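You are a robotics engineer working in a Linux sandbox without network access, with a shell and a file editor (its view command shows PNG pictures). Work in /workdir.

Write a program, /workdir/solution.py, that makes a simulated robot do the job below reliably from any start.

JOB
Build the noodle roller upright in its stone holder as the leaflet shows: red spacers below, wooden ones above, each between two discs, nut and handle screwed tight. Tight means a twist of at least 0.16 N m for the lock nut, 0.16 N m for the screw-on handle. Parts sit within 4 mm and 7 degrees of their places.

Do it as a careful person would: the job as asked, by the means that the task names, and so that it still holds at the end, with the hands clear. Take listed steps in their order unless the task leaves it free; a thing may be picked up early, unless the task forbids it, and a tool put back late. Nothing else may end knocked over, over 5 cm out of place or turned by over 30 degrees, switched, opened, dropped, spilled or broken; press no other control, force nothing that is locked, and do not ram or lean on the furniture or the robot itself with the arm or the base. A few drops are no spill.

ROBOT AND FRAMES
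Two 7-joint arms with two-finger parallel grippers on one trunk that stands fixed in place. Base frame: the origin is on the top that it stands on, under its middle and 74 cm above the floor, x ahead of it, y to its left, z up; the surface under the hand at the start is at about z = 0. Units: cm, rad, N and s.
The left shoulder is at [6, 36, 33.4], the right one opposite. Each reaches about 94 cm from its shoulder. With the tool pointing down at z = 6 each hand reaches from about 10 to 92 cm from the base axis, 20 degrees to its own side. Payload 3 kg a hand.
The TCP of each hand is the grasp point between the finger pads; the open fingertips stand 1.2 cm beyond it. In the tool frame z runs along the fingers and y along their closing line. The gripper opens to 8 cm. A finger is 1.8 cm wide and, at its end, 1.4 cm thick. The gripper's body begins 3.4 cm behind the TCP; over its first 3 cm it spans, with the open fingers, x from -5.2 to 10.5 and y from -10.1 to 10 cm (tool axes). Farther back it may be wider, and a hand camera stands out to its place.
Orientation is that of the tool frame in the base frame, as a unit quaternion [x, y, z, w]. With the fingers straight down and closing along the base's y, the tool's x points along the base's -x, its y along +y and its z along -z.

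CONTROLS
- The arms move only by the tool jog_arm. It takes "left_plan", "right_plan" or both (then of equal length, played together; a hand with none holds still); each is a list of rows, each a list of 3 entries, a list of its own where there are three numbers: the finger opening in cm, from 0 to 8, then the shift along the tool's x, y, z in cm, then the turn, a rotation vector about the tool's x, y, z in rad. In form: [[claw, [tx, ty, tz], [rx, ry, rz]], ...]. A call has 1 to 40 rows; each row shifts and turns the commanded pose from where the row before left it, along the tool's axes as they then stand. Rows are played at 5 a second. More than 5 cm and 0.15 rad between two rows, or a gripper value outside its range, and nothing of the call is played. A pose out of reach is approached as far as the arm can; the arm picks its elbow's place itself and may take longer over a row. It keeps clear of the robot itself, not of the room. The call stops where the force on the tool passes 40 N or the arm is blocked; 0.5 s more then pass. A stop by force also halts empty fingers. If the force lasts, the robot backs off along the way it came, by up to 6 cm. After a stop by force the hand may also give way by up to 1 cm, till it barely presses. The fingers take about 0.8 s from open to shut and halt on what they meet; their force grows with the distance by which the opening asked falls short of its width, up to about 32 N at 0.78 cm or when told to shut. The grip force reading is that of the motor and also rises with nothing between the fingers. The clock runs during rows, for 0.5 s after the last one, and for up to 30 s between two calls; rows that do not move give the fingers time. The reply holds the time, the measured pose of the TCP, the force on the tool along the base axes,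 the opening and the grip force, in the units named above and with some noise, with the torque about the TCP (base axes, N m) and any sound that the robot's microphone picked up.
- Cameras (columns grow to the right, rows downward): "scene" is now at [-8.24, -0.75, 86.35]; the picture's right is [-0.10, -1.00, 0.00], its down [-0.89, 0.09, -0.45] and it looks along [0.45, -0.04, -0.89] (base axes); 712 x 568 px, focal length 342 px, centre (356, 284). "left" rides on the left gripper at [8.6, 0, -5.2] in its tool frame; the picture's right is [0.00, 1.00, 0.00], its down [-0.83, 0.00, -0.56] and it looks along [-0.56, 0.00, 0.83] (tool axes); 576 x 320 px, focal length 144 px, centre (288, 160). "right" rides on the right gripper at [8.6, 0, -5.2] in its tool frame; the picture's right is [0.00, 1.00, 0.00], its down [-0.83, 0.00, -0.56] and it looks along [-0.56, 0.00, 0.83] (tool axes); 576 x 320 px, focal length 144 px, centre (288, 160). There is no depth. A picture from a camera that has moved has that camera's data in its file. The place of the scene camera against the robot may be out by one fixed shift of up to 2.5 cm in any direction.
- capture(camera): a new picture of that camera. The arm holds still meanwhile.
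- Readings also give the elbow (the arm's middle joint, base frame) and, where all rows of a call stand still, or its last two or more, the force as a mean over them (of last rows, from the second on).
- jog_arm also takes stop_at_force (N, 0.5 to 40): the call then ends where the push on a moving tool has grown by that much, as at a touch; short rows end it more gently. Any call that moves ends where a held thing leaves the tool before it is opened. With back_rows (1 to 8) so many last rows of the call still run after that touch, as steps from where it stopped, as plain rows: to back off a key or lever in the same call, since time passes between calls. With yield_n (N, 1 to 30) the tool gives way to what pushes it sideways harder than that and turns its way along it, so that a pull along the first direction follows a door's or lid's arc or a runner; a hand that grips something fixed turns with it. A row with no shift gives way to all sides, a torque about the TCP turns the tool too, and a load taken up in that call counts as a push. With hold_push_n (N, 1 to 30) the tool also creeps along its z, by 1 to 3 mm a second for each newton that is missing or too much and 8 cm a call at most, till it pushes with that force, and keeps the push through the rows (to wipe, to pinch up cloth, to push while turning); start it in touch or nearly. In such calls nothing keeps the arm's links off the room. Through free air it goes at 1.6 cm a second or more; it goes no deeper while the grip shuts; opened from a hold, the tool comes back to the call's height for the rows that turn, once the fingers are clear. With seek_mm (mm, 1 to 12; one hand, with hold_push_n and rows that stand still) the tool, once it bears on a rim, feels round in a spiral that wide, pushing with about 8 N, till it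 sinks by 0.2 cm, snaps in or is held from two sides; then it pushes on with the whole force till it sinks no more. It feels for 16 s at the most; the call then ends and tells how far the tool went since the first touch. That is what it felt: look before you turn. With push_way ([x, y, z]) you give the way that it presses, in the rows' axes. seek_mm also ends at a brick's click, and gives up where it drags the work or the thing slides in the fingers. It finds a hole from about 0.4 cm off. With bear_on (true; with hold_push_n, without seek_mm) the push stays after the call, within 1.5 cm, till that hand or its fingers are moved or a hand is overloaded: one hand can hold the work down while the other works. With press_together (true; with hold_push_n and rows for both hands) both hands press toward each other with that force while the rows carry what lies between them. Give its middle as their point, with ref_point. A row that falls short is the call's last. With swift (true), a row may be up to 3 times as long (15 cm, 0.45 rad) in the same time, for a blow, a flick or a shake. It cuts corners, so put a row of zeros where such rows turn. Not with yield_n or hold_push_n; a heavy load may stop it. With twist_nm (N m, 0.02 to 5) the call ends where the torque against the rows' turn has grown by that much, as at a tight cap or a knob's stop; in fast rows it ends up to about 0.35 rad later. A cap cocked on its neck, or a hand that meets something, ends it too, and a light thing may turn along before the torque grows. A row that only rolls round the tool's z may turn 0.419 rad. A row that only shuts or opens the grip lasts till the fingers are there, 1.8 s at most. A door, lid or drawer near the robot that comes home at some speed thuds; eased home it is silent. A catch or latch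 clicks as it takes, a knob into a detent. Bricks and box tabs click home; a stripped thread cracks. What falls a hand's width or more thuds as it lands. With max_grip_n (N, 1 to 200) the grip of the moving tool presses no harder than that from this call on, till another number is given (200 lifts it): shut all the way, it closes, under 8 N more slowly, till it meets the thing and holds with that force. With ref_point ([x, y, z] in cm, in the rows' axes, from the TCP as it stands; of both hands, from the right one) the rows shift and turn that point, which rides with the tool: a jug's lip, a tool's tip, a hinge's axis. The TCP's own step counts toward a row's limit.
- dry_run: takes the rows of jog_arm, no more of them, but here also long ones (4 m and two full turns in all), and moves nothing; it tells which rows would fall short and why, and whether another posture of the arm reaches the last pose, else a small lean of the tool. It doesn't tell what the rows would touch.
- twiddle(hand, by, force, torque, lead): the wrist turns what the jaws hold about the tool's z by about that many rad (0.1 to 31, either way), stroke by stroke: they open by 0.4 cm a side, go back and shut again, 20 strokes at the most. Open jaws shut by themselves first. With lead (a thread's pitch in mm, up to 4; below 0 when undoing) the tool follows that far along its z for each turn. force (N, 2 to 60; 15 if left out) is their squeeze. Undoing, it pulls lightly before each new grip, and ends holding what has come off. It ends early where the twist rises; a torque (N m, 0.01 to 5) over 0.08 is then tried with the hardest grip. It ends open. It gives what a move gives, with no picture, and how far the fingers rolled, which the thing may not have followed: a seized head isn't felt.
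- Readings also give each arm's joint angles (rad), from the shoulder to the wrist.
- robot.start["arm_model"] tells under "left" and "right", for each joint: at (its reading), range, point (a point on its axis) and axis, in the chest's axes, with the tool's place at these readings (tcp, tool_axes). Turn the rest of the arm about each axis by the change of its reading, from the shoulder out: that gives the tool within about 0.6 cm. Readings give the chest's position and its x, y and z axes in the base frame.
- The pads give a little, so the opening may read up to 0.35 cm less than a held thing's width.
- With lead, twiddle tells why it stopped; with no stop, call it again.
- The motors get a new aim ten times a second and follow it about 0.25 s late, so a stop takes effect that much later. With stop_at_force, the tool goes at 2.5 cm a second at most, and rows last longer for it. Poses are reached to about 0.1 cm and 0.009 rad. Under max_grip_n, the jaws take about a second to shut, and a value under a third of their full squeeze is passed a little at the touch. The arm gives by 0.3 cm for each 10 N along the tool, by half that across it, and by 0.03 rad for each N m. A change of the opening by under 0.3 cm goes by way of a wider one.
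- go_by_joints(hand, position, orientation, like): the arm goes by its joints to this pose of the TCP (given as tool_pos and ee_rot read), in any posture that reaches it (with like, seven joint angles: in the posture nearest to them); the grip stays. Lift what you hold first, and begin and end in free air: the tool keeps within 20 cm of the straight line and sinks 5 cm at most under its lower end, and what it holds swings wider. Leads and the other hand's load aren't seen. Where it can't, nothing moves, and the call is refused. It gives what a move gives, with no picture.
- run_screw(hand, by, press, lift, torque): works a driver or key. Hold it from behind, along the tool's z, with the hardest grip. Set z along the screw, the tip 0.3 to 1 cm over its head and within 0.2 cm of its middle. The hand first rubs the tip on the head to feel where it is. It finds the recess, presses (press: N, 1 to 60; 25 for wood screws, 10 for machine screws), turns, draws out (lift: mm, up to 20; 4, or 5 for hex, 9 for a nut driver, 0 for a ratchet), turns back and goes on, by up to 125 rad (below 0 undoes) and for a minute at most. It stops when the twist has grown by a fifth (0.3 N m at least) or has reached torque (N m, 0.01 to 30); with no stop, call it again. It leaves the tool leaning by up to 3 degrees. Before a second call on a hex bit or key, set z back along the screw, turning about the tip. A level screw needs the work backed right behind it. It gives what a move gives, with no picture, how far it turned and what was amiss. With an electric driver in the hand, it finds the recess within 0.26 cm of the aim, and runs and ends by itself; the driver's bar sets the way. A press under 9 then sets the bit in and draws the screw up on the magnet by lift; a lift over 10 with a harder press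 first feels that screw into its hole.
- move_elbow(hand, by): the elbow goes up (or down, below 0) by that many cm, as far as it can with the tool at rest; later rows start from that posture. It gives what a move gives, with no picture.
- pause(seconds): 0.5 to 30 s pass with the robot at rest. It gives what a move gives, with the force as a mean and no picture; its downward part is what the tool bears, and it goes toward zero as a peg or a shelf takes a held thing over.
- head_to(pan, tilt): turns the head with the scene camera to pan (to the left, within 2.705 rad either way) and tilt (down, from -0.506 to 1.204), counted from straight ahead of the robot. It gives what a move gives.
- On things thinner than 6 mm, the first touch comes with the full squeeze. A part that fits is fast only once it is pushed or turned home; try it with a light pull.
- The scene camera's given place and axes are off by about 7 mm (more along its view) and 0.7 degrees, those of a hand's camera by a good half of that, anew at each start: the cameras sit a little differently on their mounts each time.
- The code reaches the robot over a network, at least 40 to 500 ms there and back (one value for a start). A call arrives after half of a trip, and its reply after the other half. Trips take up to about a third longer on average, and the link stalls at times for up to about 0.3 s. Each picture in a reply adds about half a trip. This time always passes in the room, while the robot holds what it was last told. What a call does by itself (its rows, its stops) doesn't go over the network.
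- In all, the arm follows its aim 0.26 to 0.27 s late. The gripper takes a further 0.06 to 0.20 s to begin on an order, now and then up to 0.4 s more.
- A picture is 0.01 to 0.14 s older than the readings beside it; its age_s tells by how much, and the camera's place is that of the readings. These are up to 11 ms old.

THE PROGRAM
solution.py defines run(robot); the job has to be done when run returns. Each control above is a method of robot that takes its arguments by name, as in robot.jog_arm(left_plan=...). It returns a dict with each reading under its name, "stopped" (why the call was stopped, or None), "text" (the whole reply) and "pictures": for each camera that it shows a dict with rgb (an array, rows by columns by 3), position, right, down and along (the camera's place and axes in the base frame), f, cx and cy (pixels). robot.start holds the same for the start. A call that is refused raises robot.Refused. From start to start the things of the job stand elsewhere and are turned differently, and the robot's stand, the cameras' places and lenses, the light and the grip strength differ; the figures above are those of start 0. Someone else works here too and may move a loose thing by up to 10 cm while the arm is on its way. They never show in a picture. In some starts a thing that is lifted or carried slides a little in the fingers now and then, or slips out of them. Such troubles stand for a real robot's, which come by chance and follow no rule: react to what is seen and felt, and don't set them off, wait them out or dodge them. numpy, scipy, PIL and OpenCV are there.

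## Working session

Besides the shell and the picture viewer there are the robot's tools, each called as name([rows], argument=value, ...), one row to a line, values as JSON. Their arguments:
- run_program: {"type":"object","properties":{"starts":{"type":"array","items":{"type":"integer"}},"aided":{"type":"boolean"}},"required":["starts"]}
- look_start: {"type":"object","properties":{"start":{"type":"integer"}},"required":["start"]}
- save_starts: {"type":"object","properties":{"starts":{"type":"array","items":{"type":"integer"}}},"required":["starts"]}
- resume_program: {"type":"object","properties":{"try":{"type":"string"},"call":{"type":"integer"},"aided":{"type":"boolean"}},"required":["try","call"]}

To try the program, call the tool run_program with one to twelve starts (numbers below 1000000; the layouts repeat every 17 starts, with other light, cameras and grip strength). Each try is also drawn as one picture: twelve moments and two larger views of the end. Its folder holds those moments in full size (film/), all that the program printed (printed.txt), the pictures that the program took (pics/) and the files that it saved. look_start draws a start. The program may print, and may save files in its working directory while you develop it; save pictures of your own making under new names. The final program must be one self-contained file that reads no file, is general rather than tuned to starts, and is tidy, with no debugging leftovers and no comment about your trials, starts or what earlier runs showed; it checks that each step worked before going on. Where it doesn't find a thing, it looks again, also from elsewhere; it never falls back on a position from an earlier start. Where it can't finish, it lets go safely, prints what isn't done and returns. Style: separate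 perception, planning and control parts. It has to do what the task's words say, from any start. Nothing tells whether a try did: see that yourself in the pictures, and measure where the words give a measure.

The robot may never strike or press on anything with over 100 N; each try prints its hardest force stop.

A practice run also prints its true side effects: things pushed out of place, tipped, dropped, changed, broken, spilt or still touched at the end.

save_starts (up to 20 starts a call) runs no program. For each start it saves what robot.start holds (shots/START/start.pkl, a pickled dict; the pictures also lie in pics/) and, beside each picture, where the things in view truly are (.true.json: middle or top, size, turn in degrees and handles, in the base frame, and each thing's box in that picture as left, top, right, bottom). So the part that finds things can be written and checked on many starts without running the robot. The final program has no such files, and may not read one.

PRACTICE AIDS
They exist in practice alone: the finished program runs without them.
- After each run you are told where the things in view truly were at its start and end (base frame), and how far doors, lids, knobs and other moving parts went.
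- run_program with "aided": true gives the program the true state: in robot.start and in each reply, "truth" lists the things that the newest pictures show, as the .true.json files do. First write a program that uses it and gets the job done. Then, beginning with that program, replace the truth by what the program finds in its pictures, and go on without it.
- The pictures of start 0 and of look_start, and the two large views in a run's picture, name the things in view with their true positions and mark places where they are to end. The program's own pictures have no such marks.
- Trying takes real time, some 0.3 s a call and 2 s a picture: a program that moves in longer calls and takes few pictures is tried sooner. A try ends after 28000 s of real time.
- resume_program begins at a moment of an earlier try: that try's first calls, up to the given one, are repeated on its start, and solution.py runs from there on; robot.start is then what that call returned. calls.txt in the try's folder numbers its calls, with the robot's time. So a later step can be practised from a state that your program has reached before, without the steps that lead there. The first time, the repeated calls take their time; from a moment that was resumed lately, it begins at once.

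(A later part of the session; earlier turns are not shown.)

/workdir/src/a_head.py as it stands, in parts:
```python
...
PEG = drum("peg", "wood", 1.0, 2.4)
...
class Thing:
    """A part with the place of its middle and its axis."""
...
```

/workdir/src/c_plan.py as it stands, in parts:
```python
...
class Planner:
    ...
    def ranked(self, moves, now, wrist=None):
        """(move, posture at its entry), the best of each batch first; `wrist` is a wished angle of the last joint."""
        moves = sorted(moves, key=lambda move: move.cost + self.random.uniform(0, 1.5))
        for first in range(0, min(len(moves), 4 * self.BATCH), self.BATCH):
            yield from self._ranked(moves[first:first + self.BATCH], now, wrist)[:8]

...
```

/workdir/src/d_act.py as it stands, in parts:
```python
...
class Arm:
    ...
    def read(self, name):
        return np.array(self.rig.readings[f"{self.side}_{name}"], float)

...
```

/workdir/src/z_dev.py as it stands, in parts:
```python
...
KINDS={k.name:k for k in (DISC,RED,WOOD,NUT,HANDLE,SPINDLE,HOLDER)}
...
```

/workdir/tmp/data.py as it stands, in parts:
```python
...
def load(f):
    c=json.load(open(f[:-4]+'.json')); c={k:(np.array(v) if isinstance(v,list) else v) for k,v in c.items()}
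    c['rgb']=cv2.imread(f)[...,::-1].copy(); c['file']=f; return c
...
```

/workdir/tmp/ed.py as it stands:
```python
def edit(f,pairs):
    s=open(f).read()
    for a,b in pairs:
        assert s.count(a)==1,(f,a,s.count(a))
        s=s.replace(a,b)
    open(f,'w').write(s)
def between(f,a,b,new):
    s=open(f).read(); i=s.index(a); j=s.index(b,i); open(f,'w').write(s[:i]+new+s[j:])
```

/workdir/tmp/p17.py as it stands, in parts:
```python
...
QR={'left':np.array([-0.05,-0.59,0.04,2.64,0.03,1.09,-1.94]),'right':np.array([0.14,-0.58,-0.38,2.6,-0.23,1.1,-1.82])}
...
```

```bash
cd /workdir && cat src/d_act.py src/z_dev.py
```

```text
# ======================================================================================
# Control
# ======================================================================================

STILL, MOST_ROWS = [0.0, 0.0, 0.0], 40
LIGHT_GRIP, FULL_GRIP = 8.0, 200.0


class Setback(Exception):
    """A step has gone wrong and may be tried again."""


class Rig:
    """The robot, its latest readings and its two arms."""

    def __init__(self, robot):
        self.robot, self.readings = robot, robot.start
        self.left, self.right = self.arms = [Arm(self, side) for side in SIDES]

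    def call(self, control, **arguments):
        self.readings = getattr(self.robot, control)(**arguments)
        return self.readings["stopped"]


class Arm:
    """One arm. `aim` is the pose last commanded; `held` is the thing in its fingers, in tool axes."""

    def __init__(self, rig, side):
        self.rig, self.side, self.kin = rig, side, Kinematics(rig.robot.start, side)
        self.aim, self.claw, self.held, self.mount = self.pose, 8.0, None, np.zeros(6)
        self.random = np.random.default_rng(0)

    def read(self, name):
        return np.array(self.rig.readings[f"{self.side}_{name}"], float)

    @property
    def pose(self):
        return Pose(self.read("tool_pos"), Rotation.from_quat(self.read("ee_rot")).as_matrix())

    @property
    def joints(self):
        return self.read("joint angles")

    @property
    def width(self):
        return float(self.read("grip_width"))

    @property
    def other(self):
        return self.rig.right if self is self.rig.left else self.rig.left

    def hand(self):
        return hand_balls(self.width, load_of(self.held) if self.held else NO_LOAD)

    def balls(self, hand):
        centres, radii = self.kin.balls(self.joints[None], hand)
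        return centres[0], radii

    def look(self):
        shot = self.rig.robot.capture(camera=self.side)["pictures"][self.side]
        balls = [arm.balls(hand_balls(arm.width)) for arm in self.rig.arms]
        return Picture(shot, self.mount, [np.concatenate(part) for part in zip(*balls)])

    def jog(self, rows, **options):
        """Plays rows; tells whether the call was stopped or fell short."""
        stopped = self.rig.call("jog_arm", **{f"{self.side}_plan": rows}, **options)
        for _, shift, spin in rows:
            self.aim = Pose(self.aim.to_base(shift), self.aim.R @ turn(spin))
        return self.cut_short(stopped)

    def cut_short(self, stopped):
        """Takes stock after a move; tells whether it ended before its aim."""
        short = bool(stopped) or self.pose.apart(self.aim) > 0.9
        if short:
            self.aim = self.pose
        self.check_hold()
        return short

    def check_hold(self):
        if self.held and abs(self.width - 2 * self.held.kind.radius + 0.12) > 0.3 + 0.12 * self.held.kind.radius:
            kind, self.held = self.held.kind, None
            raise Setback(f"the {kind.name} is not in the fingers")

    def rows_through(self, poses, step, rate):
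        """Rows from the aim through the poses, none longer than `step` or turning more than `rate`."""
        rows = []
        for start, goal in zip([self.aim, *poses], poses):
            shift, spin = goal.p - start.p, turn_vector(start.R.T @ goal.R)
            count = int(max(1, np.ceil(np.linalg.norm(shift) / step), np.ceil(np.linalg.norm(spin) / rate)))
            rows += [[self.claw, (shift @ start.R @ turn(spin * k / count) / count).tolist(), (spin / count).tolist()]
                     for k in range(count)]
        return rows

    def follow(self, poses, step=3.0, rate=0.14, **options):
        """Jogs through the poses; tells whether it was stopped."""
        rows = self.rows_through(poses, step, rate) + [[self.claw, STILL, STILL]]
        return any(self.jog(rows[k:k + MOST_ROWS], **options) for k in range(0, len(rows), MOST_ROWS))

    def can_follow(self, poses):
        reply = self.rig.robot.dry_run(**{f"{self.side}_plan": self.rows_through(poses, 50.0, 1.0)})
        return "fall short" not in reply["text"]

    def line(self, goal, step=3.0, **options):
        return self.follow([goal], step, **options)

    def shift(self, vector, step=3.0, **options):
        return self.line(self.aim.moved(vector), step, **options)

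    def feel(self, vector, force=5.0):
        """Goes slowly and stops at a touch; tells whether there was one."""
        return self.shift(vector, 0.45, stop_at_force=force)

    def settle(self, point, target, tolerance=0.06):
        """Nudges the tool until a point of it, in tool axes, is at the target."""
        for _ in range(3):
            error = target - self.pose.to_base(point)
            if np.linalg.norm(error) < tolerance:
                return
            if self.shift(error):
                raise Setback("the hand was stopped")

    def grip(self, opening, rows=2, force=FULL_GRIP):
        self.claw = opening
        self.jog([[opening, STILL, STILL]] * rows, max_grip_n=force)

    def release(self, opening):
        self.held = None
        self.grip(opening, 3)

    def roll(self, angle, advance=0.0, rate=0.3, still=0, **options):
        """Turns about the tool's z while going along it; tells whether the call was cut short."""
        count = int(np.ceil(abs(angle) / rate))
        rows = [[self.claw, [0.0, 0.0, advance / count], [0.0, 0.0, angle / count]]] * count
        return self.jog(rows + [[self.claw, STILL, STILL]] * still, **options)

    def hop(self, posture, pose):
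        """Goes along a planned joint line; tells whether it got there. Close to things, where
        go_by_joints refuses, it goes in halves and jogs along the short pieces."""
        try:
            stopped = self.rig.call("go_by_joints", hand=self.side, position=pose.p.tolist(), like=posture.tolist(),
                                    orientation=Rotation.from_matrix(pose.R).as_quat().tolist())
        except self.rig.robot.Refused:
            line = np.linspace(self.joints, posture, 5)
            if np.abs(posture - line[0]).max() > 0.8:
                return self.hop(line[2], self.kin.pose(line[2])) and self.hop(posture, pose)
            return not self.follow([self.kin.pose(q) for q in line[1:-1]] + [pose])
        self.aim = pose
        if self.cut_short(stopped):
            raise Setback(f"the {self.side} arm was stopped on its way")
        return True

    def travel(self, moves, room, wrist=None):
        """Goes to the entry of the best move that can be reached, and returns that move; else None."""
        planner = Planner(self.kin, room, self.hand(), self.other.balls(self.other.hand()), self.random)
        for move, posture in planner.ranked(moves, self.joints, wrist):
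            if self.pose.apart(move.entry) > 0.3 or np.abs(posture - self.joints).max() > 0.5:
                path = planner.path(self.joints, posture, 5.0) or planner.path(self.joints, posture, 2.5)
                if not path or not all(self.hop(q, move.entry if q is path[-1] else self.kin.pose(q)) for q in path):
                    continue
            if not move.way or self.can_follow(move.way):
                return move
        return None

    def reach(self, moves, room, purpose, wrist=None):
        move = self.travel(moves, room, wrist)
        if move is None:
            raise Setback(f"the {self.side} arm finds no way to {purpose}")
        return move




# ---------------- development only ----------------
import pickle, time, traceback, builtins, os
np.set_printoptions(suppress=True,linewidth=220,precision=2)
LOG=open('log.txt','w'); DEV=dict(n=0,t=0,truth=[],looks=[],job=None)
def log(*a): builtins.print(f"[{DEV['n']} {DEV['t']}]",*a,file=LOG,flush=True)
def print(*a): log('PRINT',*a); builtins.print(f"[{DEV['n']} {DEV['t']}]",*[str(x)[:900 if 'Trace' in str(x) or 'File' in str(x) else 130] for x in a])
NAMES={DISC:'fluted disc',RED:'short spacer',WOOD:'long spacer',NUT:'lock nut',HANDLE:'screw-on handle',HOLDER:'stone holder',SPINDLE:'roller spindle'}
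def tru(t):
    c=[x for x in DEV['truth'] if x['name']==NAMES.get(t.kind)]
    if not c: return ''
    x=min(c,key=lambda x:np.linalg.norm(np.array(x['centre'])-t.centre)); return f"true{x['centre']} tilt {x['tilt']} err{t.centre-x['centre']}"
def ts(t): return 'None' if t is None else f"{t.kind.name} {t.centre} {'' if abs(t.axis[2]-1)<1e-6 else t.axis}"
REAL={}
class Proxy:
    def __init__(s,r): s.r=r; s.start={**(pickle.load(open(RESUME,'rb'))['start'] if RESUME else {}),**r.start}; s.Refused=r.Refused
    def __getattr__(s,name):
        def f(**kw):
            DEV['n']+=1
            t0=time.time()
            try: r=getattr(s.r,name)(**kw)
            except s.Refused as e:
                REAL['refused']=REAL.get('refused',np.zeros(2))+(1,time.time()-t0)
                log('REFUSED',name,kw.get('hand'),np.array(kw.get('position',0)),str(e)[:150]); raise
            DEV['t']=r.get('t',DEV['t']); REAL[name]=REAL.get(name,np.zeros(2))+(1,time.time()-t0)
            if name=='dry_run':
                log('DRY',r['text'][:300].replace('\n',' | ')); return r
            if name=='capture':
                DEV['truth']=r.get('truth',[]); return r
            side=kw.get('hand') or ('left' if 'left_plan' in kw else 'right')
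            extra=[l[:170] for l in r['text'].split('\n') if not l.startswith(('t:','stops so','left_','right_','chest','head','left joints','right joints'))]
            log(' ',side[0],name[:3],len(kw.get(side+'_plan',[])) or '',{k:v for k,v in kw.items() if k in('stop_at_force','twist_nm')} or '',r[side+'_tool_pos'],'F',r[side+'_wrist_force'],'T',r[side+'_wrist_torque'],'w',r[side+'_grip_width'],'q',np.array(r[side+'_joint angles']),'g',r[side+'_grasp_force'],extra or '')
            return r
        return f
def wrap(owner,name,after):
    g=owner[name] if isinstance(owner,dict) else getattr(owner,name)
    def f(*a,**k):
        t=time.process_time(); r=g(*a,**k); after(r,time.process_time()-t,*a,**k); return r
    owner.__setitem__(name,f) if isinstance(owner,dict) else setattr(owner,name,f)
G=globals()
def _look(r,dt,arm):
    r.n=DEV['n']; DEV['looks'].append(dict(n=DEV['n'],side=arm.side,mount=arm.mount.copy(),pose=(arm.pose.p,arm.pose.R),balls=[np.concatenate(p) for p in zip(*[a.balls(hand_balls(a.width)) for a in arm.rig.arms])],truth=DEV['truth'],held=arm.held and (arm.held.kind.name,arm.held.centre.copy(),arm.held.axis.copy()),tip=DEV['job'].layout.tip))
    log('LOOK',arm.side)
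wrap(Arm,'look',_look)
def _survey(r,dt,L,high,low=()):
    log(f'SURVEY {r} {dt:.1f}s pics {len(high)}+{len(low)} missing',{k.name:v for k,v in L.missing().items()},ts(L.holder),L.leaflet and L.leaflet[1])
    if low:
        for t in L.loose: log('      ',ts(t),tru(t))
        if L.tip is None: pickle.dump(dict(leaflet=L.leaflet,holder=L.holder.centre,loose=[(t.kind.name,t.centre,t.axis) for t in L.loose]),open('layout.pkl','wb'))
wrap(Layout,'survey',_survey)
wrap(G,'calibrate',lambda r,dt,*a: log(f'CALIB {dt:.1f}s',[(a.mount[:3],np.degrees(a.mount[3:])) for a in DEV['job'].rig.arms]))
wrap(G,'find_near',lambda r,dt,t,*a: log('NEAR',ts(r),'moved',r and r.centre-t.centre,tru(r or t)))
def _tip(r,dt,L,P,d):
    tip=L.tip
    c=[x for x in DEV['truth'] if x['name']=='roller spindle']
    log('TIP',r,'moved',None if r is None else r-tip,c and (c[0]['centre'],c[0]['tilt'],c[0]['yaw']))
wrap(G,'find_tip',_tip)
wrap(G,'find_held',lambda r,dt,h,pose,P: log('HELD',ts(h),'->',r and r.centre-h.centre,tru(h.carried(pose))))
wrap(Layout,'shows_on_top',lambda r,dt,L,P,k: log('ONTOP',k.name,r))
wrap(Layout,'disturbed',lambda r,dt,L,P: r and log('DISTURBED'))
wrap(Arm,'travel',lambda r,dt,arm,moves,*a,**k: log(f'TRAVEL {arm.side} {dt:.1f}s of {len(moves)} cost',r and round(r.cost,2),'q',arm.joints))
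wrap(Job,'sight_spindle',lambda r,dt,J,arm: log('SPINDLE in hand',ts(arm.held),tru(arm.held.carried(arm.pose)),ts(J.layout.holder),tru(J.layout.holder)))
KINDS={k.name:k for k in (DISC,RED,WOOD,NUT,HANDLE,SPINDLE,HOLDER)}
def plain(t): return t and (t.kind.name,t.centre,t.axis)
def unplain(t): return t and Thing(KINDS[t[0]],np.array(t[1]),np.array(t[2]))
def save(s,name):
    L=s.layout
    pickle.dump(dict(step=name,start={k:v for k,v in s.rig.robot.start.items() if k in('arm_model','chest position','chest axes')},leaflet=L.leaflet,holder=plain(L.holder),loose=[plain(t) for t in L.loose],tip=L.tip,mounted=[k.name for k in L.mounted],pegs=[t.centre for t in L.pegs],
        mounts=[a.mount for a in s.rig.arms],claws=[a.claw for a in s.rig.arms],steadying=bool(s.steadying)),open(f"state{DEV['n']}.pkl",'wb'))
_init=Job.__init__
def init(s,robot):
    _init(s,robot); DEV['job']=s; DEV['skip']=None
    if RESUME:
        S=pickle.load(open(RESUME,'rb')); L=s.layout; DEV['skip']=S['step']; DEV['n']=int(RESUME.split('state')[1][:-4])
        L.leaflet,L.holder,L.loose,L.tip,L.mounted=S['leaflet'],unplain(S['holder']),[unplain(t) for t in S['loose']],S['tip'],[KINDS[k] for k in S['mounted']]
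        for a,m,c in zip(s.rig.arms,S['mounts'],S['claws']): a.mount[:]=m; a.claw=c
        s.steadying=S['steadying']; L.pegs=[Thing(PEG,c) for c in S.get('pegs',[])]
Job.__init__=init
_attempt=Job.attempt
def attempt(s,name,step):
    if DEV['skip'] not in(None,name): return True
    DEV['skip']=None; save(s,name)
    log('STEP',name); r=_attempt(s,name,step); pickle.dump(DEV['looks'],open('looks.pkl','wb'))
    if STOP_AFTER and STOP_AFTER in name: save(s,[n for n,_ in s.steps()][[n for n,_ in s.steps()].index(name)+1]); raise KeyboardInterrupt
    return r
Job.attempt=attempt
_run=run
def run(robot):
    t=time.time()
    try: _run(Proxy(robot))
    except KeyboardInterrupt: pass
    except Exception: print(traceback.format_exc()[-900:]); pickle.dump(DEV['looks'],open('looks.pkl','wb'))
    log('REAL',round(time.time()-t),'cpu',round(time.process_time()),REAL)
```

```bash
cd /workdir && cat src/e_job.py
```

```text
# ======================================================================================
# The job
# ======================================================================================

ATTEMPTS = 6
VIEWS = ((np.pi, 29.0), (-np.pi / 2, 20.0), (0.0, 24.0), (np.pi / 2, 19.0))    # yaw and distance
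TRIALS = ((0, 0), (0, 0), (0.22, 0), (-0.22, 0), (0, 0.22), (0, -0.22), (0.45, 0), (-0.45, 0),
          (0.3, 0.3), (-0.3, 0.3), (0.3, -0.3), (-0.3, -0.3))                  # offsets over a hole
CRAMPED = 3.5               # a grasp that costs more than this leaves the hand little room
SHORT_SLIDE = 3.5           # a part may slide this far to its seat by itself
LOOK_HEIGHT = 3.0           # of a held part's foot over the tip
PAD_REACH = 1.1             # a part that has slid farther across the pads is taken anew
WRIST_START, STROKE = 0.8, np.pi
SNUG, TIGHT, ENOUGH = 0.1, 0.28, 0.2                                           # twists in N m


class Job:
    def __init__(self, robot):
        self.rig, self.layout = Rig(robot), Layout()
        self.left, self.right = self.rig.arms
        self.taken_at = None        # the pose in which the last part was taken
        self.steadying = False      # whether the right hand holds the spindle
        self.tours = 0              # how often the hands have looked around

    def steps(self):
        """What is to be done, in order."""
        return ([("finding the parts", self.first_look), ("standing the spindle in the holder", self.stand_spindle)]
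                + [(f"part {number} of the stack ({kind.name})", lambda kind=kind: self.stack(kind))
                   for number, kind in enumerate(STACK, 1)]
                + [(f"screwing the {kind.name} tight", lambda kind=kind: self.screw_on(kind)) for kind in (NUT, HANDLE)]
                + [("the last check", self.finish)])

    def attempt(self, name, step):
        """Does a step; after a setback it clears the hands, looks at everything again and starts over."""
        for attempt in range(ATTEMPTS):
            try:
                if attempt:
                    self.clear_hands()
                    self.look_around()
                step()
                return True
            except (Setback, self.rig.robot.Refused) as setback:
                print(f"Setback in {name}: {setback}")
        return False

    @property
    def room(self):
        return room_of(self.layout)

    # ---- Looking

    def rest(self, arm):
        arm.reach(rest_moves(arm.side), self.room, "its rest")

    def first_look(self):
        if self.layout.holder is None:
            for arm in self.rig.arms:
                arm.shift(max(38 - arm.pose.p[2], 0) * UP)
            self.look_around()
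        if self.layout.missing():
            raise Setback("not seen: " + ", ".join(kind.name for kind in self.layout.missing()))
        self.layout.pegs = [Thing(PEG, np.r_[thing.centre[:2], PEG.length / 2])
                            for thing in self.layout.loose if thing.kind is DISC]

    def look_around(self):
        """Looks from both rests and then from several sides, other ones each time.
        The views also trim the cameras' mounts."""
        layout, swing = self.layout, (0.0, 0.6, -0.6)[self.tours % 3]
        self.tours += 1
        for arm in self.rig.arms:
            self.rest(arm)
        if not layout.survey([arm.look() for arm in self.rig.arms]):
            raise Setback("the leaflet or the holder is not to be seen")
        high, low = [], []
        for arm, sign in zip(self.rig.arms, (1, -1)):
            own = [thing.centre for thing in layout.loose if sign * (thing.centre[1] - layout.holder.centre[1]) > 0]
            spot = np.mean(own + [layout.holder.centre + 14 * sign * EY] * 3, 0)
            for yaw, distance in VIEWS:
                if arm.travel(view_moves(spot, yaw + swing, distance, self.room), self.room):
                    low.append(arm.look())
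            self.rest(arm)
            high.append(arm.look())
        if layout.tip is None:
            layout.survey(high, low)
            marks = [thing for thing in layout.loose if thing.upright and thing.kind in (DISC, RED, WOOD)]
            calibrate(marks + [layout.holder], high + low, [layout.leaflet])
        layout.survey(high, low)

    # ---- Taking and putting back

    def approach(self, kind, moves, arms):
        """Brings the first of the arms that gets there over one of the grasps; returns it and the move."""
        for arm in arms if moves else ():
            if self.layout.disturbed(arm.look()):
                raise Setback("a part is no longer where it was")
            arm.grip(opening_for(kind), 1)
            move = arm.travel(moves, self.room)
            if move:
                return arm, move
            self.rest(arm)
        return None

    def fetch(self, kind, arms):
        """Lifts a loose part of this kind; returns the arm that holds it."""
        found = self.approach(kind, grasp_moves(self.layout, kind), arms)
        if not found:
            raise Setback(f"no {kind.name} is within reach")
        return self.lift(*found)

    def take(self, arm, move):
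        """Looks at the part once more, goes down round it and closes the fingers."""
        layout, name, planned = self.layout, move.thing.kind.name, move.way[0]
        if arm.pose.p[2] > planned.p[2] + HOVER + 1 and arm.feel((planned.p[2] + HOVER - arm.aim.p[2]) * UP):
            raise Setback(f"something is in the way above the {name}")
        picture = arm.look()
        thing = find_near(move.thing, [picture], layout.wedges(), layout.others(move.thing))
        if thing is None or np.linalg.norm(thing.centre - move.thing.centre) > 1.5 or layout.disturbed(picture):
            raise Setback(f"the {name} or a part beside it is no longer where it was")
        goal = grasp_pose(thing, turn_onto(move.thing.axis, thing.axis) @ planned.R, move.offset)
        if arm.line(Pose(np.r_[goal.p[:2], arm.aim.p[2]], goal.R)) or arm.feel(goal.p - arm.aim.p, 6.0):
            if thing.kind is not DISC or arm.pose.apart(goal) > 0.7:
                raise Setback(f"the fingers did not get round the {name}")
            goal = Pose(np.r_[goal.p[:2], arm.pose.p[2] + 0.15], goal.R)     # it lies on the board
        arm.settle(np.zeros(3), goal.p, 0.12)
        pose = self.taken_at = arm.pose
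        arm.grip(0.0)
        arm.held = thing.carried(pose.inverse())
        arm.held.axis[1] = 0.0
        arm.held.axis = unit(arm.held.axis) * (np.sign(arm.held.axis[0]) if not thing.upright else 1.0)
        arm.held.centre[1] = 0.0
        layout.loose.remove(move.thing)
        arm.check_hold()

    def lift(self, arm, move):
        self.take(arm, move)
        arm.shift(HOVER * UP, 1.8)
        return arm

    def put_down(self, arm):
        """Sets the spindle back where it lay, any other part on a free spot."""
        kind = arm.held.kind
        if kind is SPINDLE:
            moves = [Move(self.taken_at.moved(rise * UP), [self.taken_at], 0.1 * rise) for rise in (HOVER, 2 * HOVER)]
        else:
            moves = setting_moves(self.layout, arm.held, arm.pose.p)
        move = arm.reach(moves, self.room, f"put the {kind.name} down")
        arm.feel(move.goal.p - 0.4 * UP - arm.aim.p, 4.0)
        arm.shift(0.05 * UP)
        self.layout.loose.append(arm.held.carried(arm.pose))
        arm.release(opening_for(kind))
        arm.shift(HOVER * UP)

    def back_off(self, arm):
        """Draws a hand that is near something away from it."""
        if self.room.hand_gap([arm.pose], arm.hand())[0] < 3 or arm.pose.p[2] < 6:
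            level_tool = abs(arm.pose.R[2, 2]) < 0.7 and not arm.held
            arm.feel(WAY_OUT * (-unit(arm.pose.R[:, 2] * (1, 1, 0)) if level_tool else UP), 15.0)

    def open_up(self, arm):
        """Opens a hand that carries nothing, and draws it away."""
        self.steadying = self.steadying and arm is not self.right
        if not arm.held:
            arm.grip(max(arm.claw, 4.8), 3)
        self.back_off(arm)

    def clear_hands(self):
        """Leaves both hands open, empty and away from things."""
        for arm in self.rig.arms:
            self.open_up(arm)
        for arm in self.rig.arms:
            if arm.held:
                self.rest(arm.other)
                self.put_down(arm)

    # ---- The spindle

    def fetch_spindle(self):
        """Lifts the spindle at its balance point. Where the hand has no room there, it first draws it clear."""
        layout = self.layout
        for _ in range(3):
            roomy = [move for move in grasp_moves(layout, SPINDLE) if move.cost < CRAMPED]
            found = self.approach(SPINDLE, roomy, self.rig.arms)
            if found:
                return self.lift(*found)
            found = self.approach(SPINDLE, pulling_moves(layout), self.rig.arms)
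            if not found:
                break
            arm, move = found
            self.take(arm, move)
            arm.shift(move.goal.p - move.way[0].p + 0.2 * UP, 0.5, stop_at_force=8.0)
            arm.feel(-0.2 * UP)
            layout.loose.append(arm.held.carried(arm.pose))
            arm.release(opening_for(SPINDLE))
            arm.shift(HOVER * UP)
        return self.fetch(SPINDLE, self.rig.arms)

    def stand_spindle(self):
        layout = self.layout
        if layout.tip is not None:
            return
        arm = self.fetch_spindle()
        mouth = layout.holder.centre + HOLDER.length / 2 * UP
        moves = upright_moves(arm.held, mouth, 4.0, HOLDER.length - BORE_FLOOR)
        arm.reach(clear_moves(moves, self.room, hand_balls(arm.width), 0.5), self.room, "the holder")
        self.sight_spindle(arm)
        mouth = layout.holder.centre + HOLDER.length / 2 * UP
        held = arm.held.carried(arm.pose)
        arm.line(arm.aim.turned(turn_vector(turn_onto(held.axis, UP)), held.foot))
        for offset in TRIALS[1:]:
            arm.settle(arm.held.foot, mouth + 1.6 * np.r_[offset, 0] + 0.8 * UP)
            arm.feel((BORE_FLOOR - mouth[2] - 1.6) * UP, 6.0)
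            if arm.held.carried(arm.pose).foot[2] < BORE_FLOOR + 1.0:
                break
            arm.shift(1.0 * UP)
        else:
            raise Setback("the spindle does not go into the holder")
        layout.tip = np.r_[arm.held.carried(arm.pose).centre[:2], TIP_HEIGHT]
        arm.release(4.0)
        self.back_off(arm)
        self.rest(arm)
        self.sight_tip(arm)

    def sight_spindle(self, arm):
        """Has the other hand's camera look at the holder and at the grip that hangs over it."""
        layout, watcher, pictures = self.layout, arm.other, []
        sign = 1 if watcher is self.right else -1
        for bearing in (sign * 0.75, sign * 1.85):
            if watcher.travel(view_moves(layout.holder.centre + 6 * UP, bearing, 27.0, self.room, 0.4), self.room):
                pictures.append(watcher.look())
        self.rest(watcher)
        held = arm.held.carried(arm.pose)
        grip = locate(held.piece(GRIP, GRIP_AT), pictures, np.diag([1.2, 1.2, 0.5]))
        holder = locate(layout.holder, pictures, level(0.4))
        if grip is None or holder is None:
            raise Setback("the holder or the spindle's grip is not where it should be")
        pinch = held.centre + ((arm.pose.p - held.centre) @ held.axis) * held.axis
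        axis = unit(pinch - grip.centre)
        layout.holder = holder
        arm.held = Thing(SPINDLE, grip.centre - GRIP_AT * axis, axis).carried(arm.pose.inverse())

    def sight_tip(self, arm):
        """Finds the standing spindle's tip from above, from two sides."""
        layout, pictures = self.layout, []
        for yaw in (-np.pi / 2, np.pi) if arm is self.left else (np.pi / 2, np.pi):
            if arm.travel(view_moves(layout.tip, yaw, 13.5, self.room), self.room):
                pictures.append(arm.look())
        self.rest(arm)
        tip = find_tip(layout, pictures, 0.8)
        if tip is None:
            layout.tip = None
            raise Setback("the spindle does not stand in the holder")
        layout.tip = tip

    # ---- Discs and spacers

    def sight_load(self, arm, missed):
        """Looks past the held part at the tip, and at how the part sits in the fingers. The picture
        cannot tell a slide across the fingers from one along them: for all but a disc that takes a touch."""
        layout, kind = self.layout, arm.held.kind
        arm.settle(arm.held.foot, layout.tip + LOOK_HEIGHT * UP + arm.aim.R @ (-1.5, 0, 1.1) * (1, 1, 0), 0.5)
        picture, pose = arm.look(), arm.pose
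        tip = find_tip(layout, [picture], 0.25)
        if tip is None:
            raise Setback("the spindle's tip is not where it was")
        layout.tip = tip if np.linalg.norm(tip - layout.tip) > 0.2 else (tip + layout.tip) / 2
        if kind is DISC or missed and kind is not HANDLE:
            seen = find_held(arm.held, pose, picture)
            if abs(seen.centre[0]) > PAD_REACH if seen else missed:
                raise Setback(f"the {kind.name} has slid in the fingers")
            if seen and (missed or np.linalg.norm(seen.centre - arm.held.centre) > 0.3):
                arm.held = seen

    def slide_on(self, arm, depth, enough, lower=False):
        """Brings the held part down over the tip by `depth` at most; returns by how much, once that is `enough`.
        A part that comes down on the tip tells by that how deep it hangs in the fingers."""
        layout, kind = self.layout, arm.held.kind
        moves = upright_moves(arm.held, layout.tip, LOOK_HEIGHT + 0.2, depth)
        move = arm.reach(lowering_moves(layout, arm.held, moves) if lower else moves, self.room, "the spindle's tip")
        sideways = move.entry.R[:, 1]
        for number, offset in enumerate(TRIALS):
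            heights = [0.9, -depth]
            if number < 2:
                self.sight_load(arm, missed=number > 0)
                heights.insert(0, LOOK_HEIGHT)
            over = layout.tip + offset[0] * np.cross(UP, sideways) + offset[1] * sideways
            for height, next_height in zip(heights, heights[1:]):
                arm.settle(arm.held.foot, over + height * UP, 0.3 if height == LOOK_HEIGHT else 0.06)
                if arm.feel((next_height - height) * UP, 4.0):
                    break
            sunk = layout.tip[2] - arm.held.carried(arm.pose).foot[2]
            if sunk > enough:
                return sunk
            if sunk < -0.15:
                arm.held = arm.held.at(arm.held.centre + sunk * arm.held.axis)
            arm.shift(0.9 * UP)
        raise Setback(f"the {kind.name} does not go over the tip")

    def lower(self, arm):
        """Takes a part down the spindle to its seat. The tip would meet a hand that points down, so the
        hand first swings round the part, which the spindle keeps level between lightly closed fingers."""
        pivot = arm.pose.to_base(pinch_of(arm.held))
        held, arm.held = arm.held.carried(arm.pose), None
        arm.grip(0.0, 2, LIGHT_GRIP)
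        for _ in range(3):
            if not arm.follow(swing_poses(arm.aim, pivot, 10), rate=0.08, stop_at_force=15.0):
                break
        goal = arm.aim.moved((self.layout.stack_top() + LET_GO - held.foot[2]) * UP)
        for _ in range(4):
            if not arm.line(goal, 0.5, stop_at_force=12.0) or arm.pose.apart(goal) < 1.5:
                break
            arm.shift(0.4 * UP)

    def lies_on_stack(self, kind):
        """Looks from either side whether a part of this kind is the stack's top."""
        layout = self.layout
        for arm, yaw in zip(self.rig.arms, (-np.pi / 2, np.pi / 2)):
            moves = view_moves(np.r_[layout.tip[:2], layout.stack_top()], yaw, 20.0, self.room, 0.3)
            seen = arm.travel(moves, self.room) and layout.shows_on_top(arm.look(), kind)
            self.rest(arm)
            if seen:
                return True
        return False

    def stack(self, kind):
        """Adds a part to the stack, unless one that is gone from the table has already fallen onto it."""
        layout = self.layout
        if layout.missing()[kind] and self.lies_on_stack(kind):
            return layout.mounted.append(kind)
        sides = [thing.centre[1] - layout.holder.centre[1] for thing in layout.loose if thing.kind is kind]
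        arm = self.fetch(kind, self.rig.arms[::1 if sides and np.median(sides) > -6 else -1])
        depth = 1.5 + kind.length / 2
        deep = TIP_HEIGHT - depth - layout.stack_top() > SHORT_SLIDE
        self.slide_on(arm, depth, 1.1, deep)
        if deep:
            self.lower(arm)
        arm.release(opening_for(kind))
        self.back_off(arm)
        if not layout.shows_on_top(arm.look(), kind):
            raise Setback(f"the {kind.name} does not show on top of the stack")
        self.rest(arm)
        layout.mounted.append(kind)

    # ---- Nut and handle

    def steady(self):
        """The right hand takes the spindle's grip so that it cannot turn along."""
        arm = self.right
        arm.grip(5.0, 1)
        move = arm.reach(steadying_moves(self.layout), self.room, "the spindle's grip")
        way = unit(move.goal.p - move.entry.p)
        if arm.feel(move.goal.p - 2 * way - arm.aim.p):
            raise Setback("the hand met something beside the holder")
        arm.settle(np.zeros(3), move.goal.p - 2 * way)
        if arm.feel(2 * way, 4.0):
            raise Setback("the hand met something beside the spindle's grip")
        arm.settle(np.zeros(3), move.goal.p, 0.1)
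        arm.grip(0.0)
        if abs(arm.width - 2.5) > 0.35:
            raise Setback("the fingers do not hold the spindle's grip")
        self.steadying = True

    def turn_over(self):
        """The right hand takes the left hand's part by its other end and puts it down."""
        giver, taker = self.rig.arms
        giver.shift(WAY_OUT * UP)
        self.open_up(taker)
        self.rest(taker)
        giver.reach(offering_moves(giver.held), self.room, "the other hand")
        part = giver.held.carried(giver.pose)
        taker.reach(accepting_moves(part, giver.pose), self.room, "the other hand")
        middle = (FINGERTIP + 0.18 - part.kind.length / 2) * UP
        for short in (2.5, 0.0):
            goal = part.centre - short * part.axis
            if taker.feel(goal - taker.pose.to_base(middle)):
                raise Setback("the hands do not get to each other")
            taker.settle(middle, goal, 0.1)
        taker.grip(0.0)
        taker.held = Thing(part.kind, middle, -UP)
        taker.check_hold()
        giver.release(opening_for(part.kind))
        giver.shift(1.5 * HOVER * part.axis)
        self.rest(giver)
        self.put_down(taker)
        self.rest(taker)

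    def put_on_thread(self, kind):
        """Sets a part on the start of the thread. The nut's thread takes from one end only, and
        its ends look alike: a nut that slips past the thread is turned over."""
        arm, depth = self.left, TIP_HEIGHT - (SEATS[kind] + TRAVEL - kind.length / 2)
        for _ in range(3):
            self.fetch(kind, [arm])
            if not self.steadying:
                self.rest(arm)
                self.steady()
            if self.slide_on(arm, depth + 0.75, 0.6 * depth) < depth + 0.45 or kind is not NUT:
                arm.release(opening_for(kind))
                return self.back_off(arm)
            self.turn_over()
        raise Setback(f"the {kind.name} does not take the thread")

    def feel_height(self, arm, kind):
        """Touches the top of the part on the thread from above; returns how far it is over its seat."""
        arm.grip(1.9 if kind is NUT else 0.5)
        touching = np.r_[self.layout.tip[:2], SEATS[kind] + kind.length / 2 + FINGERTIP]
        arm.settle(np.zeros(3), touching + (TRAVEL + 1.2) * UP, 0.12)
        arm.feel(-(TRAVEL + 2.0) * UP, 4.0)
        height = arm.pose.p[2] - touching[2]
        arm.shift(0.5 * UP)
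        return height

    def screw_on(self, kind):
        layout, arm = self.layout, self.left
        if kind not in layout.mounted and not layout.missing()[kind]:
            self.put_on_thread(kind)
        layout.mounted += [kind] * (kind not in layout.mounted)
        if not self.steadying:
            self.steady()
        poses = [Pose(np.r_[layout.tip[:2], SEATS[kind] + kind.length / 2], pointing_down(yaw)) for yaw in YAWS]
        arm.reach([Move(pose.moved(HOVER * UP), [pose]) for pose in poses], self.room, f"the {kind.name}", WRIST_START)
        height = self.feel_height(arm, kind)
        if height < -0.5:
            layout.mounted.remove(kind)
            raise Setback(f"the {kind.name} does not sit on the thread")
        self.screw_down(arm, Thing(kind, np.r_[layout.tip[:2], SEATS[kind] + min(height, TRAVEL + 0.1)]))
        if self.feel_height(arm, kind) > 0.4:
            raise Setback(f"the {kind.name} is tight above its seat")
        arm.shift(HOVER * UP)
        self.rest(arm)

    def screw_down(self, arm, part):
        """Turns the part on the thread, stroke by stroke, until it is home and tight."""
        kind, lead = part.kind, PITCH * STROKE / (2 * np.pi)
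        above = 2.0 if kind is HANDLE else 0.85
        arm.grip(opening_for(kind))
        if arm.feel(part.centre + above * UP - arm.aim.p):
            raise Setback(f"the fingers met something beside the {kind.name}")
        for _ in range(int((part.centre[2] - SEATS[kind]) / lead) + 8):
            arm.settle(above * UP, part.centre, 0.12)
            arm.grip(0.0)
            if abs(arm.width - 2 * kind.radius) > 0.5:
                raise Setback(f"the fingers miss the {kind.name}")
            start, advance = arm.aim, np.clip(part.centre[2] - SEATS[kind], 0.0, lead)
            snug = arm.roll(STROKE, advance, twist_nm=SNUG)
            part.centre = part.centre - advance * UP
            tight = snug and self.tighten(arm)
            arm.grip(4.0, 2)
            if tight:
                arm.shift((kind.length / 2 + FINGERTIP + TRAVEL + 1.2 - above) * UP)
                return
            turned = turn_vector(start.R.T @ arm.aim.R @ turn(-STROKE / 2 * UP))[2] + STROKE / 2
            arm.roll(-turned, rate=0.4)
        raise Setback(f"the {kind.name} does not come tight")

    def tighten(self, arm):
        """Turns on in small steps until the twist is well over what is asked; tells whether it got there."""
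        twists = []
        for _ in range(12):
            arm.roll(0.05, rate=0.025, still=5)
            twists.append(arm.read("wrist_torque")[2])
            if len(twists) > 1 and np.mean(twists[-2:]) > TIGHT:
                return True
        return np.mean(twists[-4:]) > ENOUGH

    def finish(self):
        """Lets go and looks whether the roller stands upright by itself."""
        layout, arm = self.layout, self.left
        self.clear_hands()
        self.rest(self.right)
        handle = Thing(HANDLE, np.r_[layout.tip[:2], SEATS[HANDLE]])
        arm.reach(view_moves(handle.centre, -np.pi / 2, 20.0, self.room, 0.3), self.room, "a view of the roller")
        handle = locate(handle, [arm.look()], level(0.5))
        self.rest(arm)
        if handle is None or np.linalg.norm((handle.centre - layout.holder.centre)[:2]) > 1.5:
            raise Setback("the handle is not to be seen over the holder")


def run(robot):
    job = Job(robot)
    steps = job.steps()
    for number, (name, step) in enumerate(steps):
        if not job.attempt(name, step):
            job.attempt("letting go", job.clear_hands)
            print("Not done: " + "; ".join(name for name, _ in steps[number:]))
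            return
    print("The roller stands in its holder, with the nut and the handle tight.")
```

```bash
cd /workdir/tmp && ls; cat rp.py; echo ------; cat lib.py; echo ------; cat t20.py; echo -----; cat pl.py; echo ----; cat p17.py; echo; cat cl.py; ls ../runs | tail -30; ls ../runs/020_start11 | head -60
```

```text
a.png
build.sh
cl.py
crop.py
data.py
ed.py
h1.py
h2.py
last.sh
lay0.pkl
lay1.pkl
lay10.pkl
lay11.pkl
lay12.pkl
lay13.pkl
lay14.pkl
lay15.pkl
lay16.pkl
lay2.pkl
lay3.pkl
lay4.pkl
lay5.pkl
lay6.pkl
lay7.pkl
lay8.pkl
lay9.pkl
leaf.py
leaf003.png
leaf005.png
leaf008.png
leaf010.png
leaf012.png
lg.sh
lib.py
m.png
m0.png
m12.png
m6.png
mont.py
mounts.pkl
o1.py
p1.py
p10.py
p11.py
p12.py
p13.py
p14.py
p15.py
p16.py
p17.py
p18.py
p2.py
p3.py
p4.py
p5.py
p6.py
p7.py
p8.py
p9.py
pl.py
rect.py
rp.py
show.py
src_020
t1.py
t10.py
t11.py
t12.py
t13.py
t14.py
t15.py
t2.py
t20.py
t3.py
t4.py
t5.py
t6.py
t7.py
t8.py
t9.py
v20.py
v21.py
v22.py
v30.py
v31.py
v32.py
from pl import *
import re
def state(run,n):
    S=pickle.load(open(f'/workdir/runs/{run}/state{n}.pkl','rb')); un=lambda t: t and Thing(KINDS[t[0]],np.array(t[1]),np.array(t[2]))
    L=Layout(S['leaflet'],un(S['holder']),[un(t) for t in S['loose']],S['tip'],[KINDS[k] for k in S['mounted']])
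    K={d:Kinematics(S['start'],d) for d in SIDES}; Q={}
    for l in open(f'/workdir/runs/{run}/log.txt'):
        m=re.match(r'\[(\d+) .*?\]\s+([lr]) (go_|jog).* q \[([^\]]*)\]',l)
        if m and int(m[1])<=n: Q['left' if m[2]=='l' else 'right']=np.array(m[4].split(),float)
    return L,K,Q
rng=np.random.default_rng(1)
def planner(L,K,Q,d,w):
    o=SIDES[d=='left']; c,r=K[o].balls(Q[o][None],hand_balls(8.))
    return Planner(K[d],room_of(L),hand_balls(w),(c[0],r),rng)
def report(L,K,Q,kind,moves=None):
    moves=grasp_moves(L,kind) if moves is None else moves
    print(kind.name,[t.centre for t in L.loose if t.kind is kind],'tip',L.tip,'leaflet',L.leaflet[1],'moves',len(moves),sorted(round(m.cost,1) for m in moves)[:8])
    for d in SIDES:
        P=planner(L,K,Q,d,opening_for(kind)); t=time.time(); R=P.ranked(moves,Q[d])
        ok=[bool(P.path(Q[d],q,5.) or P.path(Q[d],q,2.5)) for m,q in R[:12]]
        print('  ',d,'ranked',len(R),'paths',np.array(ok,int),round(time.time()-t,1))
        for m,q in R[:3]: print('      ',round(m.cost,1),'lean',round(m.goal.R[2,0],2),'rise',round(m.entry.p[2]-m.goal.p[2]),np.ravel(P.gaps(q[None])),q)
if __name__=='__main__':
    for run,step,kind in (('020_start6','screwing the lock',NUT),('020_start10','part 12',WOOD),('020_start11','part 12',WOOD),('020_start5','part 13',DISC)):
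        n=[int(l[1:].split()[0]) for l in open(f'/workdir/runs/{run}/log.txt') if 'STEP '+step in l][0]
        print(run,n); report(*state(run,n),kind)
------
import sys,os,time; sys.path.insert(0,'/workdir/tmp')
from data import *
for f in ('a_head','b_see','c_plan'): exec(compile(open(f'/workdir/src/{f}.py').read(),f,'exec'))
np.set_printoptions(suppress=True,linewidth=200,precision=2)
CAM=Pose(np.array([8.6,0,-5.2]),np.array([[0,1,0],[-.83,0,-.56],[-.56,0,.83]]).T)
CAM.R=Rotation.from_matrix(CAM.R).as_matrix()
def tool_of(c):
    R=np.array([c['right'],c['down'],c['along']]).T@CAM.R.T
    return Pose(c['position']-R@CAM.p,R)
def mk(c,mount,opening=8):
    T=tool_of(c); b=hand_balls(opening)
    P=Picture(c,mount,(T.to_base(b[:,:3]),b[:,3])); P.file=c['file']; P.tool=T; P.raw=c['rgb']; return P
KN={'fluted disc':DISC,'short spacer':RED,'long spacer':WOOD,'lock nut':NUT,'screw-on handle':HANDLE,'stone holder':HOLDER}
ZC={DISC:2.2,RED:.625,WOOD:1.25,NUT:.55,HANDLE:4,HOLDER:2.5}
def things(s):
    return [Thing(KN[k],np.array([c[0],c[1],ZC[KN[k]]])) for k,L in truth(s).items() if k in KN for c in L]
def tile(P,thing,sg=None,half=None,size=200):
    px,n,rim=outline(P,thing); c=P.project(thing.centre)
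    sh=0 if sg is None else sg.pixel-c
    half=half or max(np.abs(px-c).max()*1.4,10); k=size/2/half
    M=np.array([[k,0,size/2-k*c[0]],[0,k,size/2-k*c[1]]])
    im=cv2.warpAffine(np.ascontiguousarray(P.raw[...,::-1]),M,(size,size),flags=cv2.INTER_CUBIC)
    im=np.clip(im*1.3,0,255).astype('u1')
    for p in px+sh: cv2.circle(im,tuple((M@np.r_[p,1]).round().astype(int).tolist()),1,(255,0,255),-1) if 0 else im.__setitem__(tuple(np.clip((M@np.r_[p,1]).round().astype(int),0,size-1)[::-1]),(255,0,255))
    cv2.putText(im,os.path.basename(P.file)[:-4]+('' if sg is None else f' {sg.support:.2f}'),(2,12),0,.4,(0,255,255))
    return im
def mont(ims,cols,out='/workdir/tmp/a.png'):
    ims=list(ims)
    while len(ims)%cols: ims.append(np.zeros_like(ims[0]))
    cv2.imwrite(out,np.vstack([np.hstack(ims[k:k+cols]) for k in range(0,len(ims),cols)]))
KINDS={k.name:k for k in (DISC,RED,WOOD,NUT,HANDLE,SPINDLE,HOLDER)}
def looks(run,pick=lambda l:True):
    L=pickle.load(open(f'/workdir/runs/{run}/looks.pkl','rb')); last={l['side']:l['mount'] for l in L}
    fs=sorted(f for f in glob.glob(f'/workdir/runs/{run}/pics/*.png') if not os.path.basename(f).startswith('000')); out=[]
    fs.sort(key=lambda f:int(os.path.basename(f).split('_')[0]))
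    for l,f in zip(L,fs):
        l['pose']=Pose(*l['pose']); l['held']=l['held'] and Thing(KINDS[l['held'][0]],*l['held'][1:])
        if not pick(l): continue
        assert l['side'] in f,(f,l['side'])
        c=load(f); P=Picture(c,last[l['side']],l['balls']); P.file=f; P.raw=c['rgb']; P.l=l; P.run=run; out.append(P)
    return out
def true(P,name): return [x for x in P.l['truth'] if x['name']==name]
------
from rp import *
import re
def surveys(run):
    """yield (n, pictures) of each complete look_around"""
    ns=[]; out=[]
    for l in open(f'/workdir/runs/{run}/log.txt'):
        m=re.match(r'\[(\d+) .*?\] (LOOK|SURVEY \S+ \S+ pics (\d+)\+(\d+))',l)
        if not m: continue
        if m[2]=='LOOK': ns.append(int(m[1]))
        elif int(m[4]): 
            g=ns[-int(m[3])-int(m[4]):]
            if not out or out[-1]!=g: out.append(g)
    return out
def laststate(run,n):
    k=max(int(f.split('state')[-1][:-4]) for f in glob.glob(f'/workdir/runs/{run}/state*.pkl') if int(f.split('state')[-1][:-4])<=max(n,60))
    return state(run,k)[0]
if __name__=='__main__':
  for run in sys.argv[1:]:
    for g in surveys(run)[:5]:
        Ps=looks(run,lambda l:l['n'] in g); L=laststate(run,g[0]); W=L.wedges()
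        T={tuple(x['centre']):x for P in Ps for x in true(P,'fluted disc') if x['centre'][2]<6}
        t=time.time(); D=find_coloured(DISC,Ps,W,len(T),[L.holder]); t1=time.time()-t; t=time.time(); out=[]
        for d in D:
            d=locate(d,Ps,level(.3),W) or d; f=find_askew(d,Ps,W); x=min(T.values(),key=lambda x:np.linalg.norm(x['centre']-d.centre))
            out.append(np.r_[f.centre-x['centre'],np.degrees(np.arccos(f.axis[2])),x['tilt']])
            if x['tilt']>3 or x['centre'][2]<2: print('   tilted',d.centre,f.centre,f.axis,x)
        if out: o=np.array(out); o=o[o[:,4]<3]; print(run,g[0],len(T),len(D),round(t1,1),round(time.time()-t,1),'max err',len(o) and np.abs(o).max(0))
-----
from lib import *
def start(s): return pickle.load(open(f'/workdir/shots/{s}/start.pkl','rb'))
def tj(s):
    T={}
    for f in glob.glob(f'/workdir/shots/{s%17}/pics/*.true.json'):
        for x in json.load(open(f))['things']:
            L=T.setdefault(x['name'],[])
            if not any(np.linalg.norm(np.array(x['centre'])-y['centre'])<.5 for y in L): L.append(x)
    return T
if 0:
    for s in range(17):
        T=tj(s); print(s,{k:len(v) for k,v in T.items()})
        for k in T:
            if 'spindle' in k or 'leaflet' in k or 'holder' in k: print('    ',k,{a:b for a,b in T[k][0].items() if a not in('name','box')})
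HOLD={1:(36.5,-3.5),3:(36.5,-13.5),4:(36.5,-8.5),9:(36.5,-3.5),10:(36.5,-8.5),11:(36.5,-13.5),16:(36.5,-3.5)}
QR={"left":np.array([-0.05,-0.59,0.04,2.64,0.03,1.09,-1.94]),"right":np.array([0.88,-1.01,-0.96,2.54,-0.78,1.41,-1.36])}
def layout_of(s):
    f=f'/workdir/tmp/lay{s}.pkl'
    if not os.path.exists(f):
        st=start(s); K={d:Kinematics(st,d) for d in SIDES}
        B=[K[d].balls(np.array([st[d+'_joint angles']]),hand_balls(8.)) for d in SIDES]
        balls=(np.vstack([b[0][0] for b in B]),np.concatenate([b[1] for b in B]))
        Ps=[Picture(st['pictures'][d],np.zeros(6),balls) for d in SIDES]
        leaf=find_leaflet(Ps); h=leaf and find_grey(HOLDER,Ps,[leaf])
        pickle.dump((leaf,h and h.centre),open(f,'wb'))
    leaf,h=pickle.load(open(f,'rb')); T=tj(s)
    L=Layout(leaflet=leaf,holder=h is not None and Thing(HOLDER,h))
    if s in HOLD: L.holder=Thing(HOLDER,np.r_[HOLD[s],2.5])
    L.loose=[t for t in things(s) if t.kind is not HOLDER]
    x=T['roller spindle'][0]; 
    L.loose.append(Thing(SPINDLE,np.array(x['centre']),unit(heading(np.radians(x['yaw']+103))+SPINDLE_SLOPE*UP)))
    return L
----
from pl import *
H={1:(31.5,1.5),4:(36.5,-18.5),3:(36.5,-18.5),9:(36.5,-8.5),11:(36.5,-18.5),10:(41.5,1.5)}
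QR={'left':np.array([-0.05,-0.59,0.04,2.64,0.03,1.09,-1.94]),'right':np.array([0.14,-0.58,-0.38,2.6,-0.23,1.1,-1.82])}
rng=np.random.default_rng(0)
def pick(L,K,mv):
    for d,o in (SIDES,SIDES[::-1]):
        c,r=K[o].balls(QR[o][None],hand_balls(8.))
        P=Planner(K[d],room_of(L),hand_balls(3.5),(c[0],r),rng)
        for m,q in P.ranked(mv,QR[d])[:12]:
            if P.path(QR[d],q,5.) or P.path(QR[d],q,2.5):
                return m,f'{d[0]} off {m.offset} c{m.cost:.1f} l{m.goal.R[2,0]:.2f} r{m.entry.p[2]-m.goal.p[2]:.0f} g{np.ravel(P.gaps(q[None])).round(1)} {q}'
    return None,'NONE'
for s in range(17):
    L=layout_of(s)
    if s in H: L.holder=Thing(HOLDER,np.r_[H[s],2.5])
    st=start(s); K={d:Kinematics(st,d) for d in SIDES}
    sp=L.loose[-1]
    m,o=pick(L,K,grasp_moves(L,SPINDLE)); print(s,sp.centre[:2],o)
    if m is None or m.cost>2.5:
        t=time.time(); mv=pulling_moves(L); t=time.time()-t
        m,o=pick(L,K,mv); sh=m and m.goal.p-m.way[0].p; print('     pull',len(mv),round(t,1),sh,o)
        if m:
            L.loose[-1]=sp.at(sp.centre+sh); print('     then',pick(L,K,grasp_moves(L,SPINDLE))[1])

import sys,re
run=sys.argv[1]; a=int(sys.argv[2]); b=int(sys.argv[3]); keep=sys.argv[4] if len(sys.argv)>4 else ''
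for l in open(f'/workdir/runs/{run}/log.txt'):
    m=re.match(r'\[(\d+) ([\d.]+)\] (.*)',l)
    if not m or not a<=int(m[1])<=b: continue
    t=m[3]
    if t.startswith(('      ','LOOK')): continue
    t=re.sub(r"\{'stop_at_force': ([\d.]+)\}",r'sf',t); t=re.sub(r"\{'twist_nm': ([\d.]+)\}",r'tw',t)
    t=re.sub(r'\[["\']stopped in row (\d+) \(\w+ hand\): (the force on the tool changed|.{0,50}).*',lambda m:f'STOP{m[1]} '+('' if 'changed' in m[2] else m[2]),t)
    t=t.replace(', ',' ').replace('  ',' ')
    if 'T' not in keep: t=re.sub(r' T \[[^\]]*\]','',t)
    if 'q' not in keep: t=re.sub(r' q \[[^\]]*\] g \S+','',t)
    print(m[1],t.strip()[:170])
015_start6
015_start7
015_start8
015_start9
016_start7
017_start1
017_start10
017_start13
017_start2
017_start4
017_start7
018_start0
018_start2
018_start4
018_start7
019_start0
020_start1
020_start10
020_start11
020_start13
020_start14
020_start2
020_start3
020_start4
020_start5
020_start6
020_start8
020_start9
021_start5
022_start5
calls.txt
film
film.png
layout.pkl
log.txt
looks.pkl
pics
printed.txt
solution.py
state0.pkl
state115.pkl
state145.pkl
state171.pkl
state245.pkl
state271.pkl
state30.pkl
state301.pkl
state382.pkl
state410.pkl
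state443.pkl
state473.pkl
state582.pkl
state706.pkl
state86.pkl
```

```bash
cd /workdir/tmp && python3 - <<'E'
exec(open('/workdir/tmp/ed.py').read())
s=open('rp.py').read()
s=s.replace("R=P.ranked(moves,Q[d])","R=list(itertools.islice(P.ranked(moves,Q[d]),8))").replace("import re\n","import re,itertools\n",1)
s=s.replace("S['tip'],[KINDS[k] for k in S['mounted']])","S['tip'],[KINDS[k] for k in S['mounted']])\n    if 'pegs' in S: L.pegs=[Thing(PEG,c) for c in S['pegs']]\n    elif n>0:\n        L.pegs=[Thing(PEG,np.r_[c[:2],1.2]) for k,c,a in pickle.load(open(f'/workdir/runs/{run}/layout.pkl','rb'))['loose'] if k=='disc']")
open('rp.py','w').write(s)
s=open('p17.py').read().replace("P.ranked(mv,QR[d])[:12]","P.ranked(mv,QR[d])")
open('p17.py','w').write(s)
E
time python3 rp.py
```

```text
020_start6 468
lock nut [array([ 7.1 , 27.56,  0.55])] tip [36.45 -8.51 27.4 ] leaflet [-51.44  69.57   4.62  37.38  26.5 ] moves 0 []
   left ranked 0 paths [] 0.0
   right ranked 0 paths [] 0.0
020_start10 391
wooden spacer [array([46.7,  6.8,  1.4])] tip [36.6  -8.43 27.4 ] leaflet [-43.84  61.97   8.72  33.28  26.5 ] moves 0 []
   left ranked 0 paths [] 0.0
   right ranked 0 paths [] 0.0
020_start11 582
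wooden spacer [array([ 44.01, -12.93,   1.25])] tip [ 31.62 -13.59  27.4 ] leaflet [-44.77  62.91   6.74  35.26  26.5 ] moves 0 []
   left ranked 0 paths [] 0.0
   right ranked 0 paths [] 0.0
020_start5 508
disc [array([ 19.59, -37.67,   2.2 ])] tip [36.46 -8.49 27.4 ] leaflet [-44.57  62.71  11.2   30.8   26.5 ] moves 6 [np.float64(4.1), np.float64(5.5), np.float64(5.6), np.float64(6.1), np.float64(7.0), np.float64(7.5)]
   left ranked 4 paths [1 1 1 1] 0.3
       4.1 lean -0.46 rise 14 [7.98 2.7 ] [ 0.84  1.09  0.8   1.08 -0.23  1.28 -1.73]
       5.5 lean -0.46 rise 7 [2.96 1.99] [ 0.81  1.23  0.85  1.07 -0.36  1.2  -1.73]
       6.1 lean -0.46 rise 14 [7.49 2.7 ] [ 0.9   0.91  0.57  1.29  0.04  1.04 -1.62]
   right ranked 0 paths [] 0.0
real	0m0.893s
user	0m1.028s
sys	0m0.064s
```

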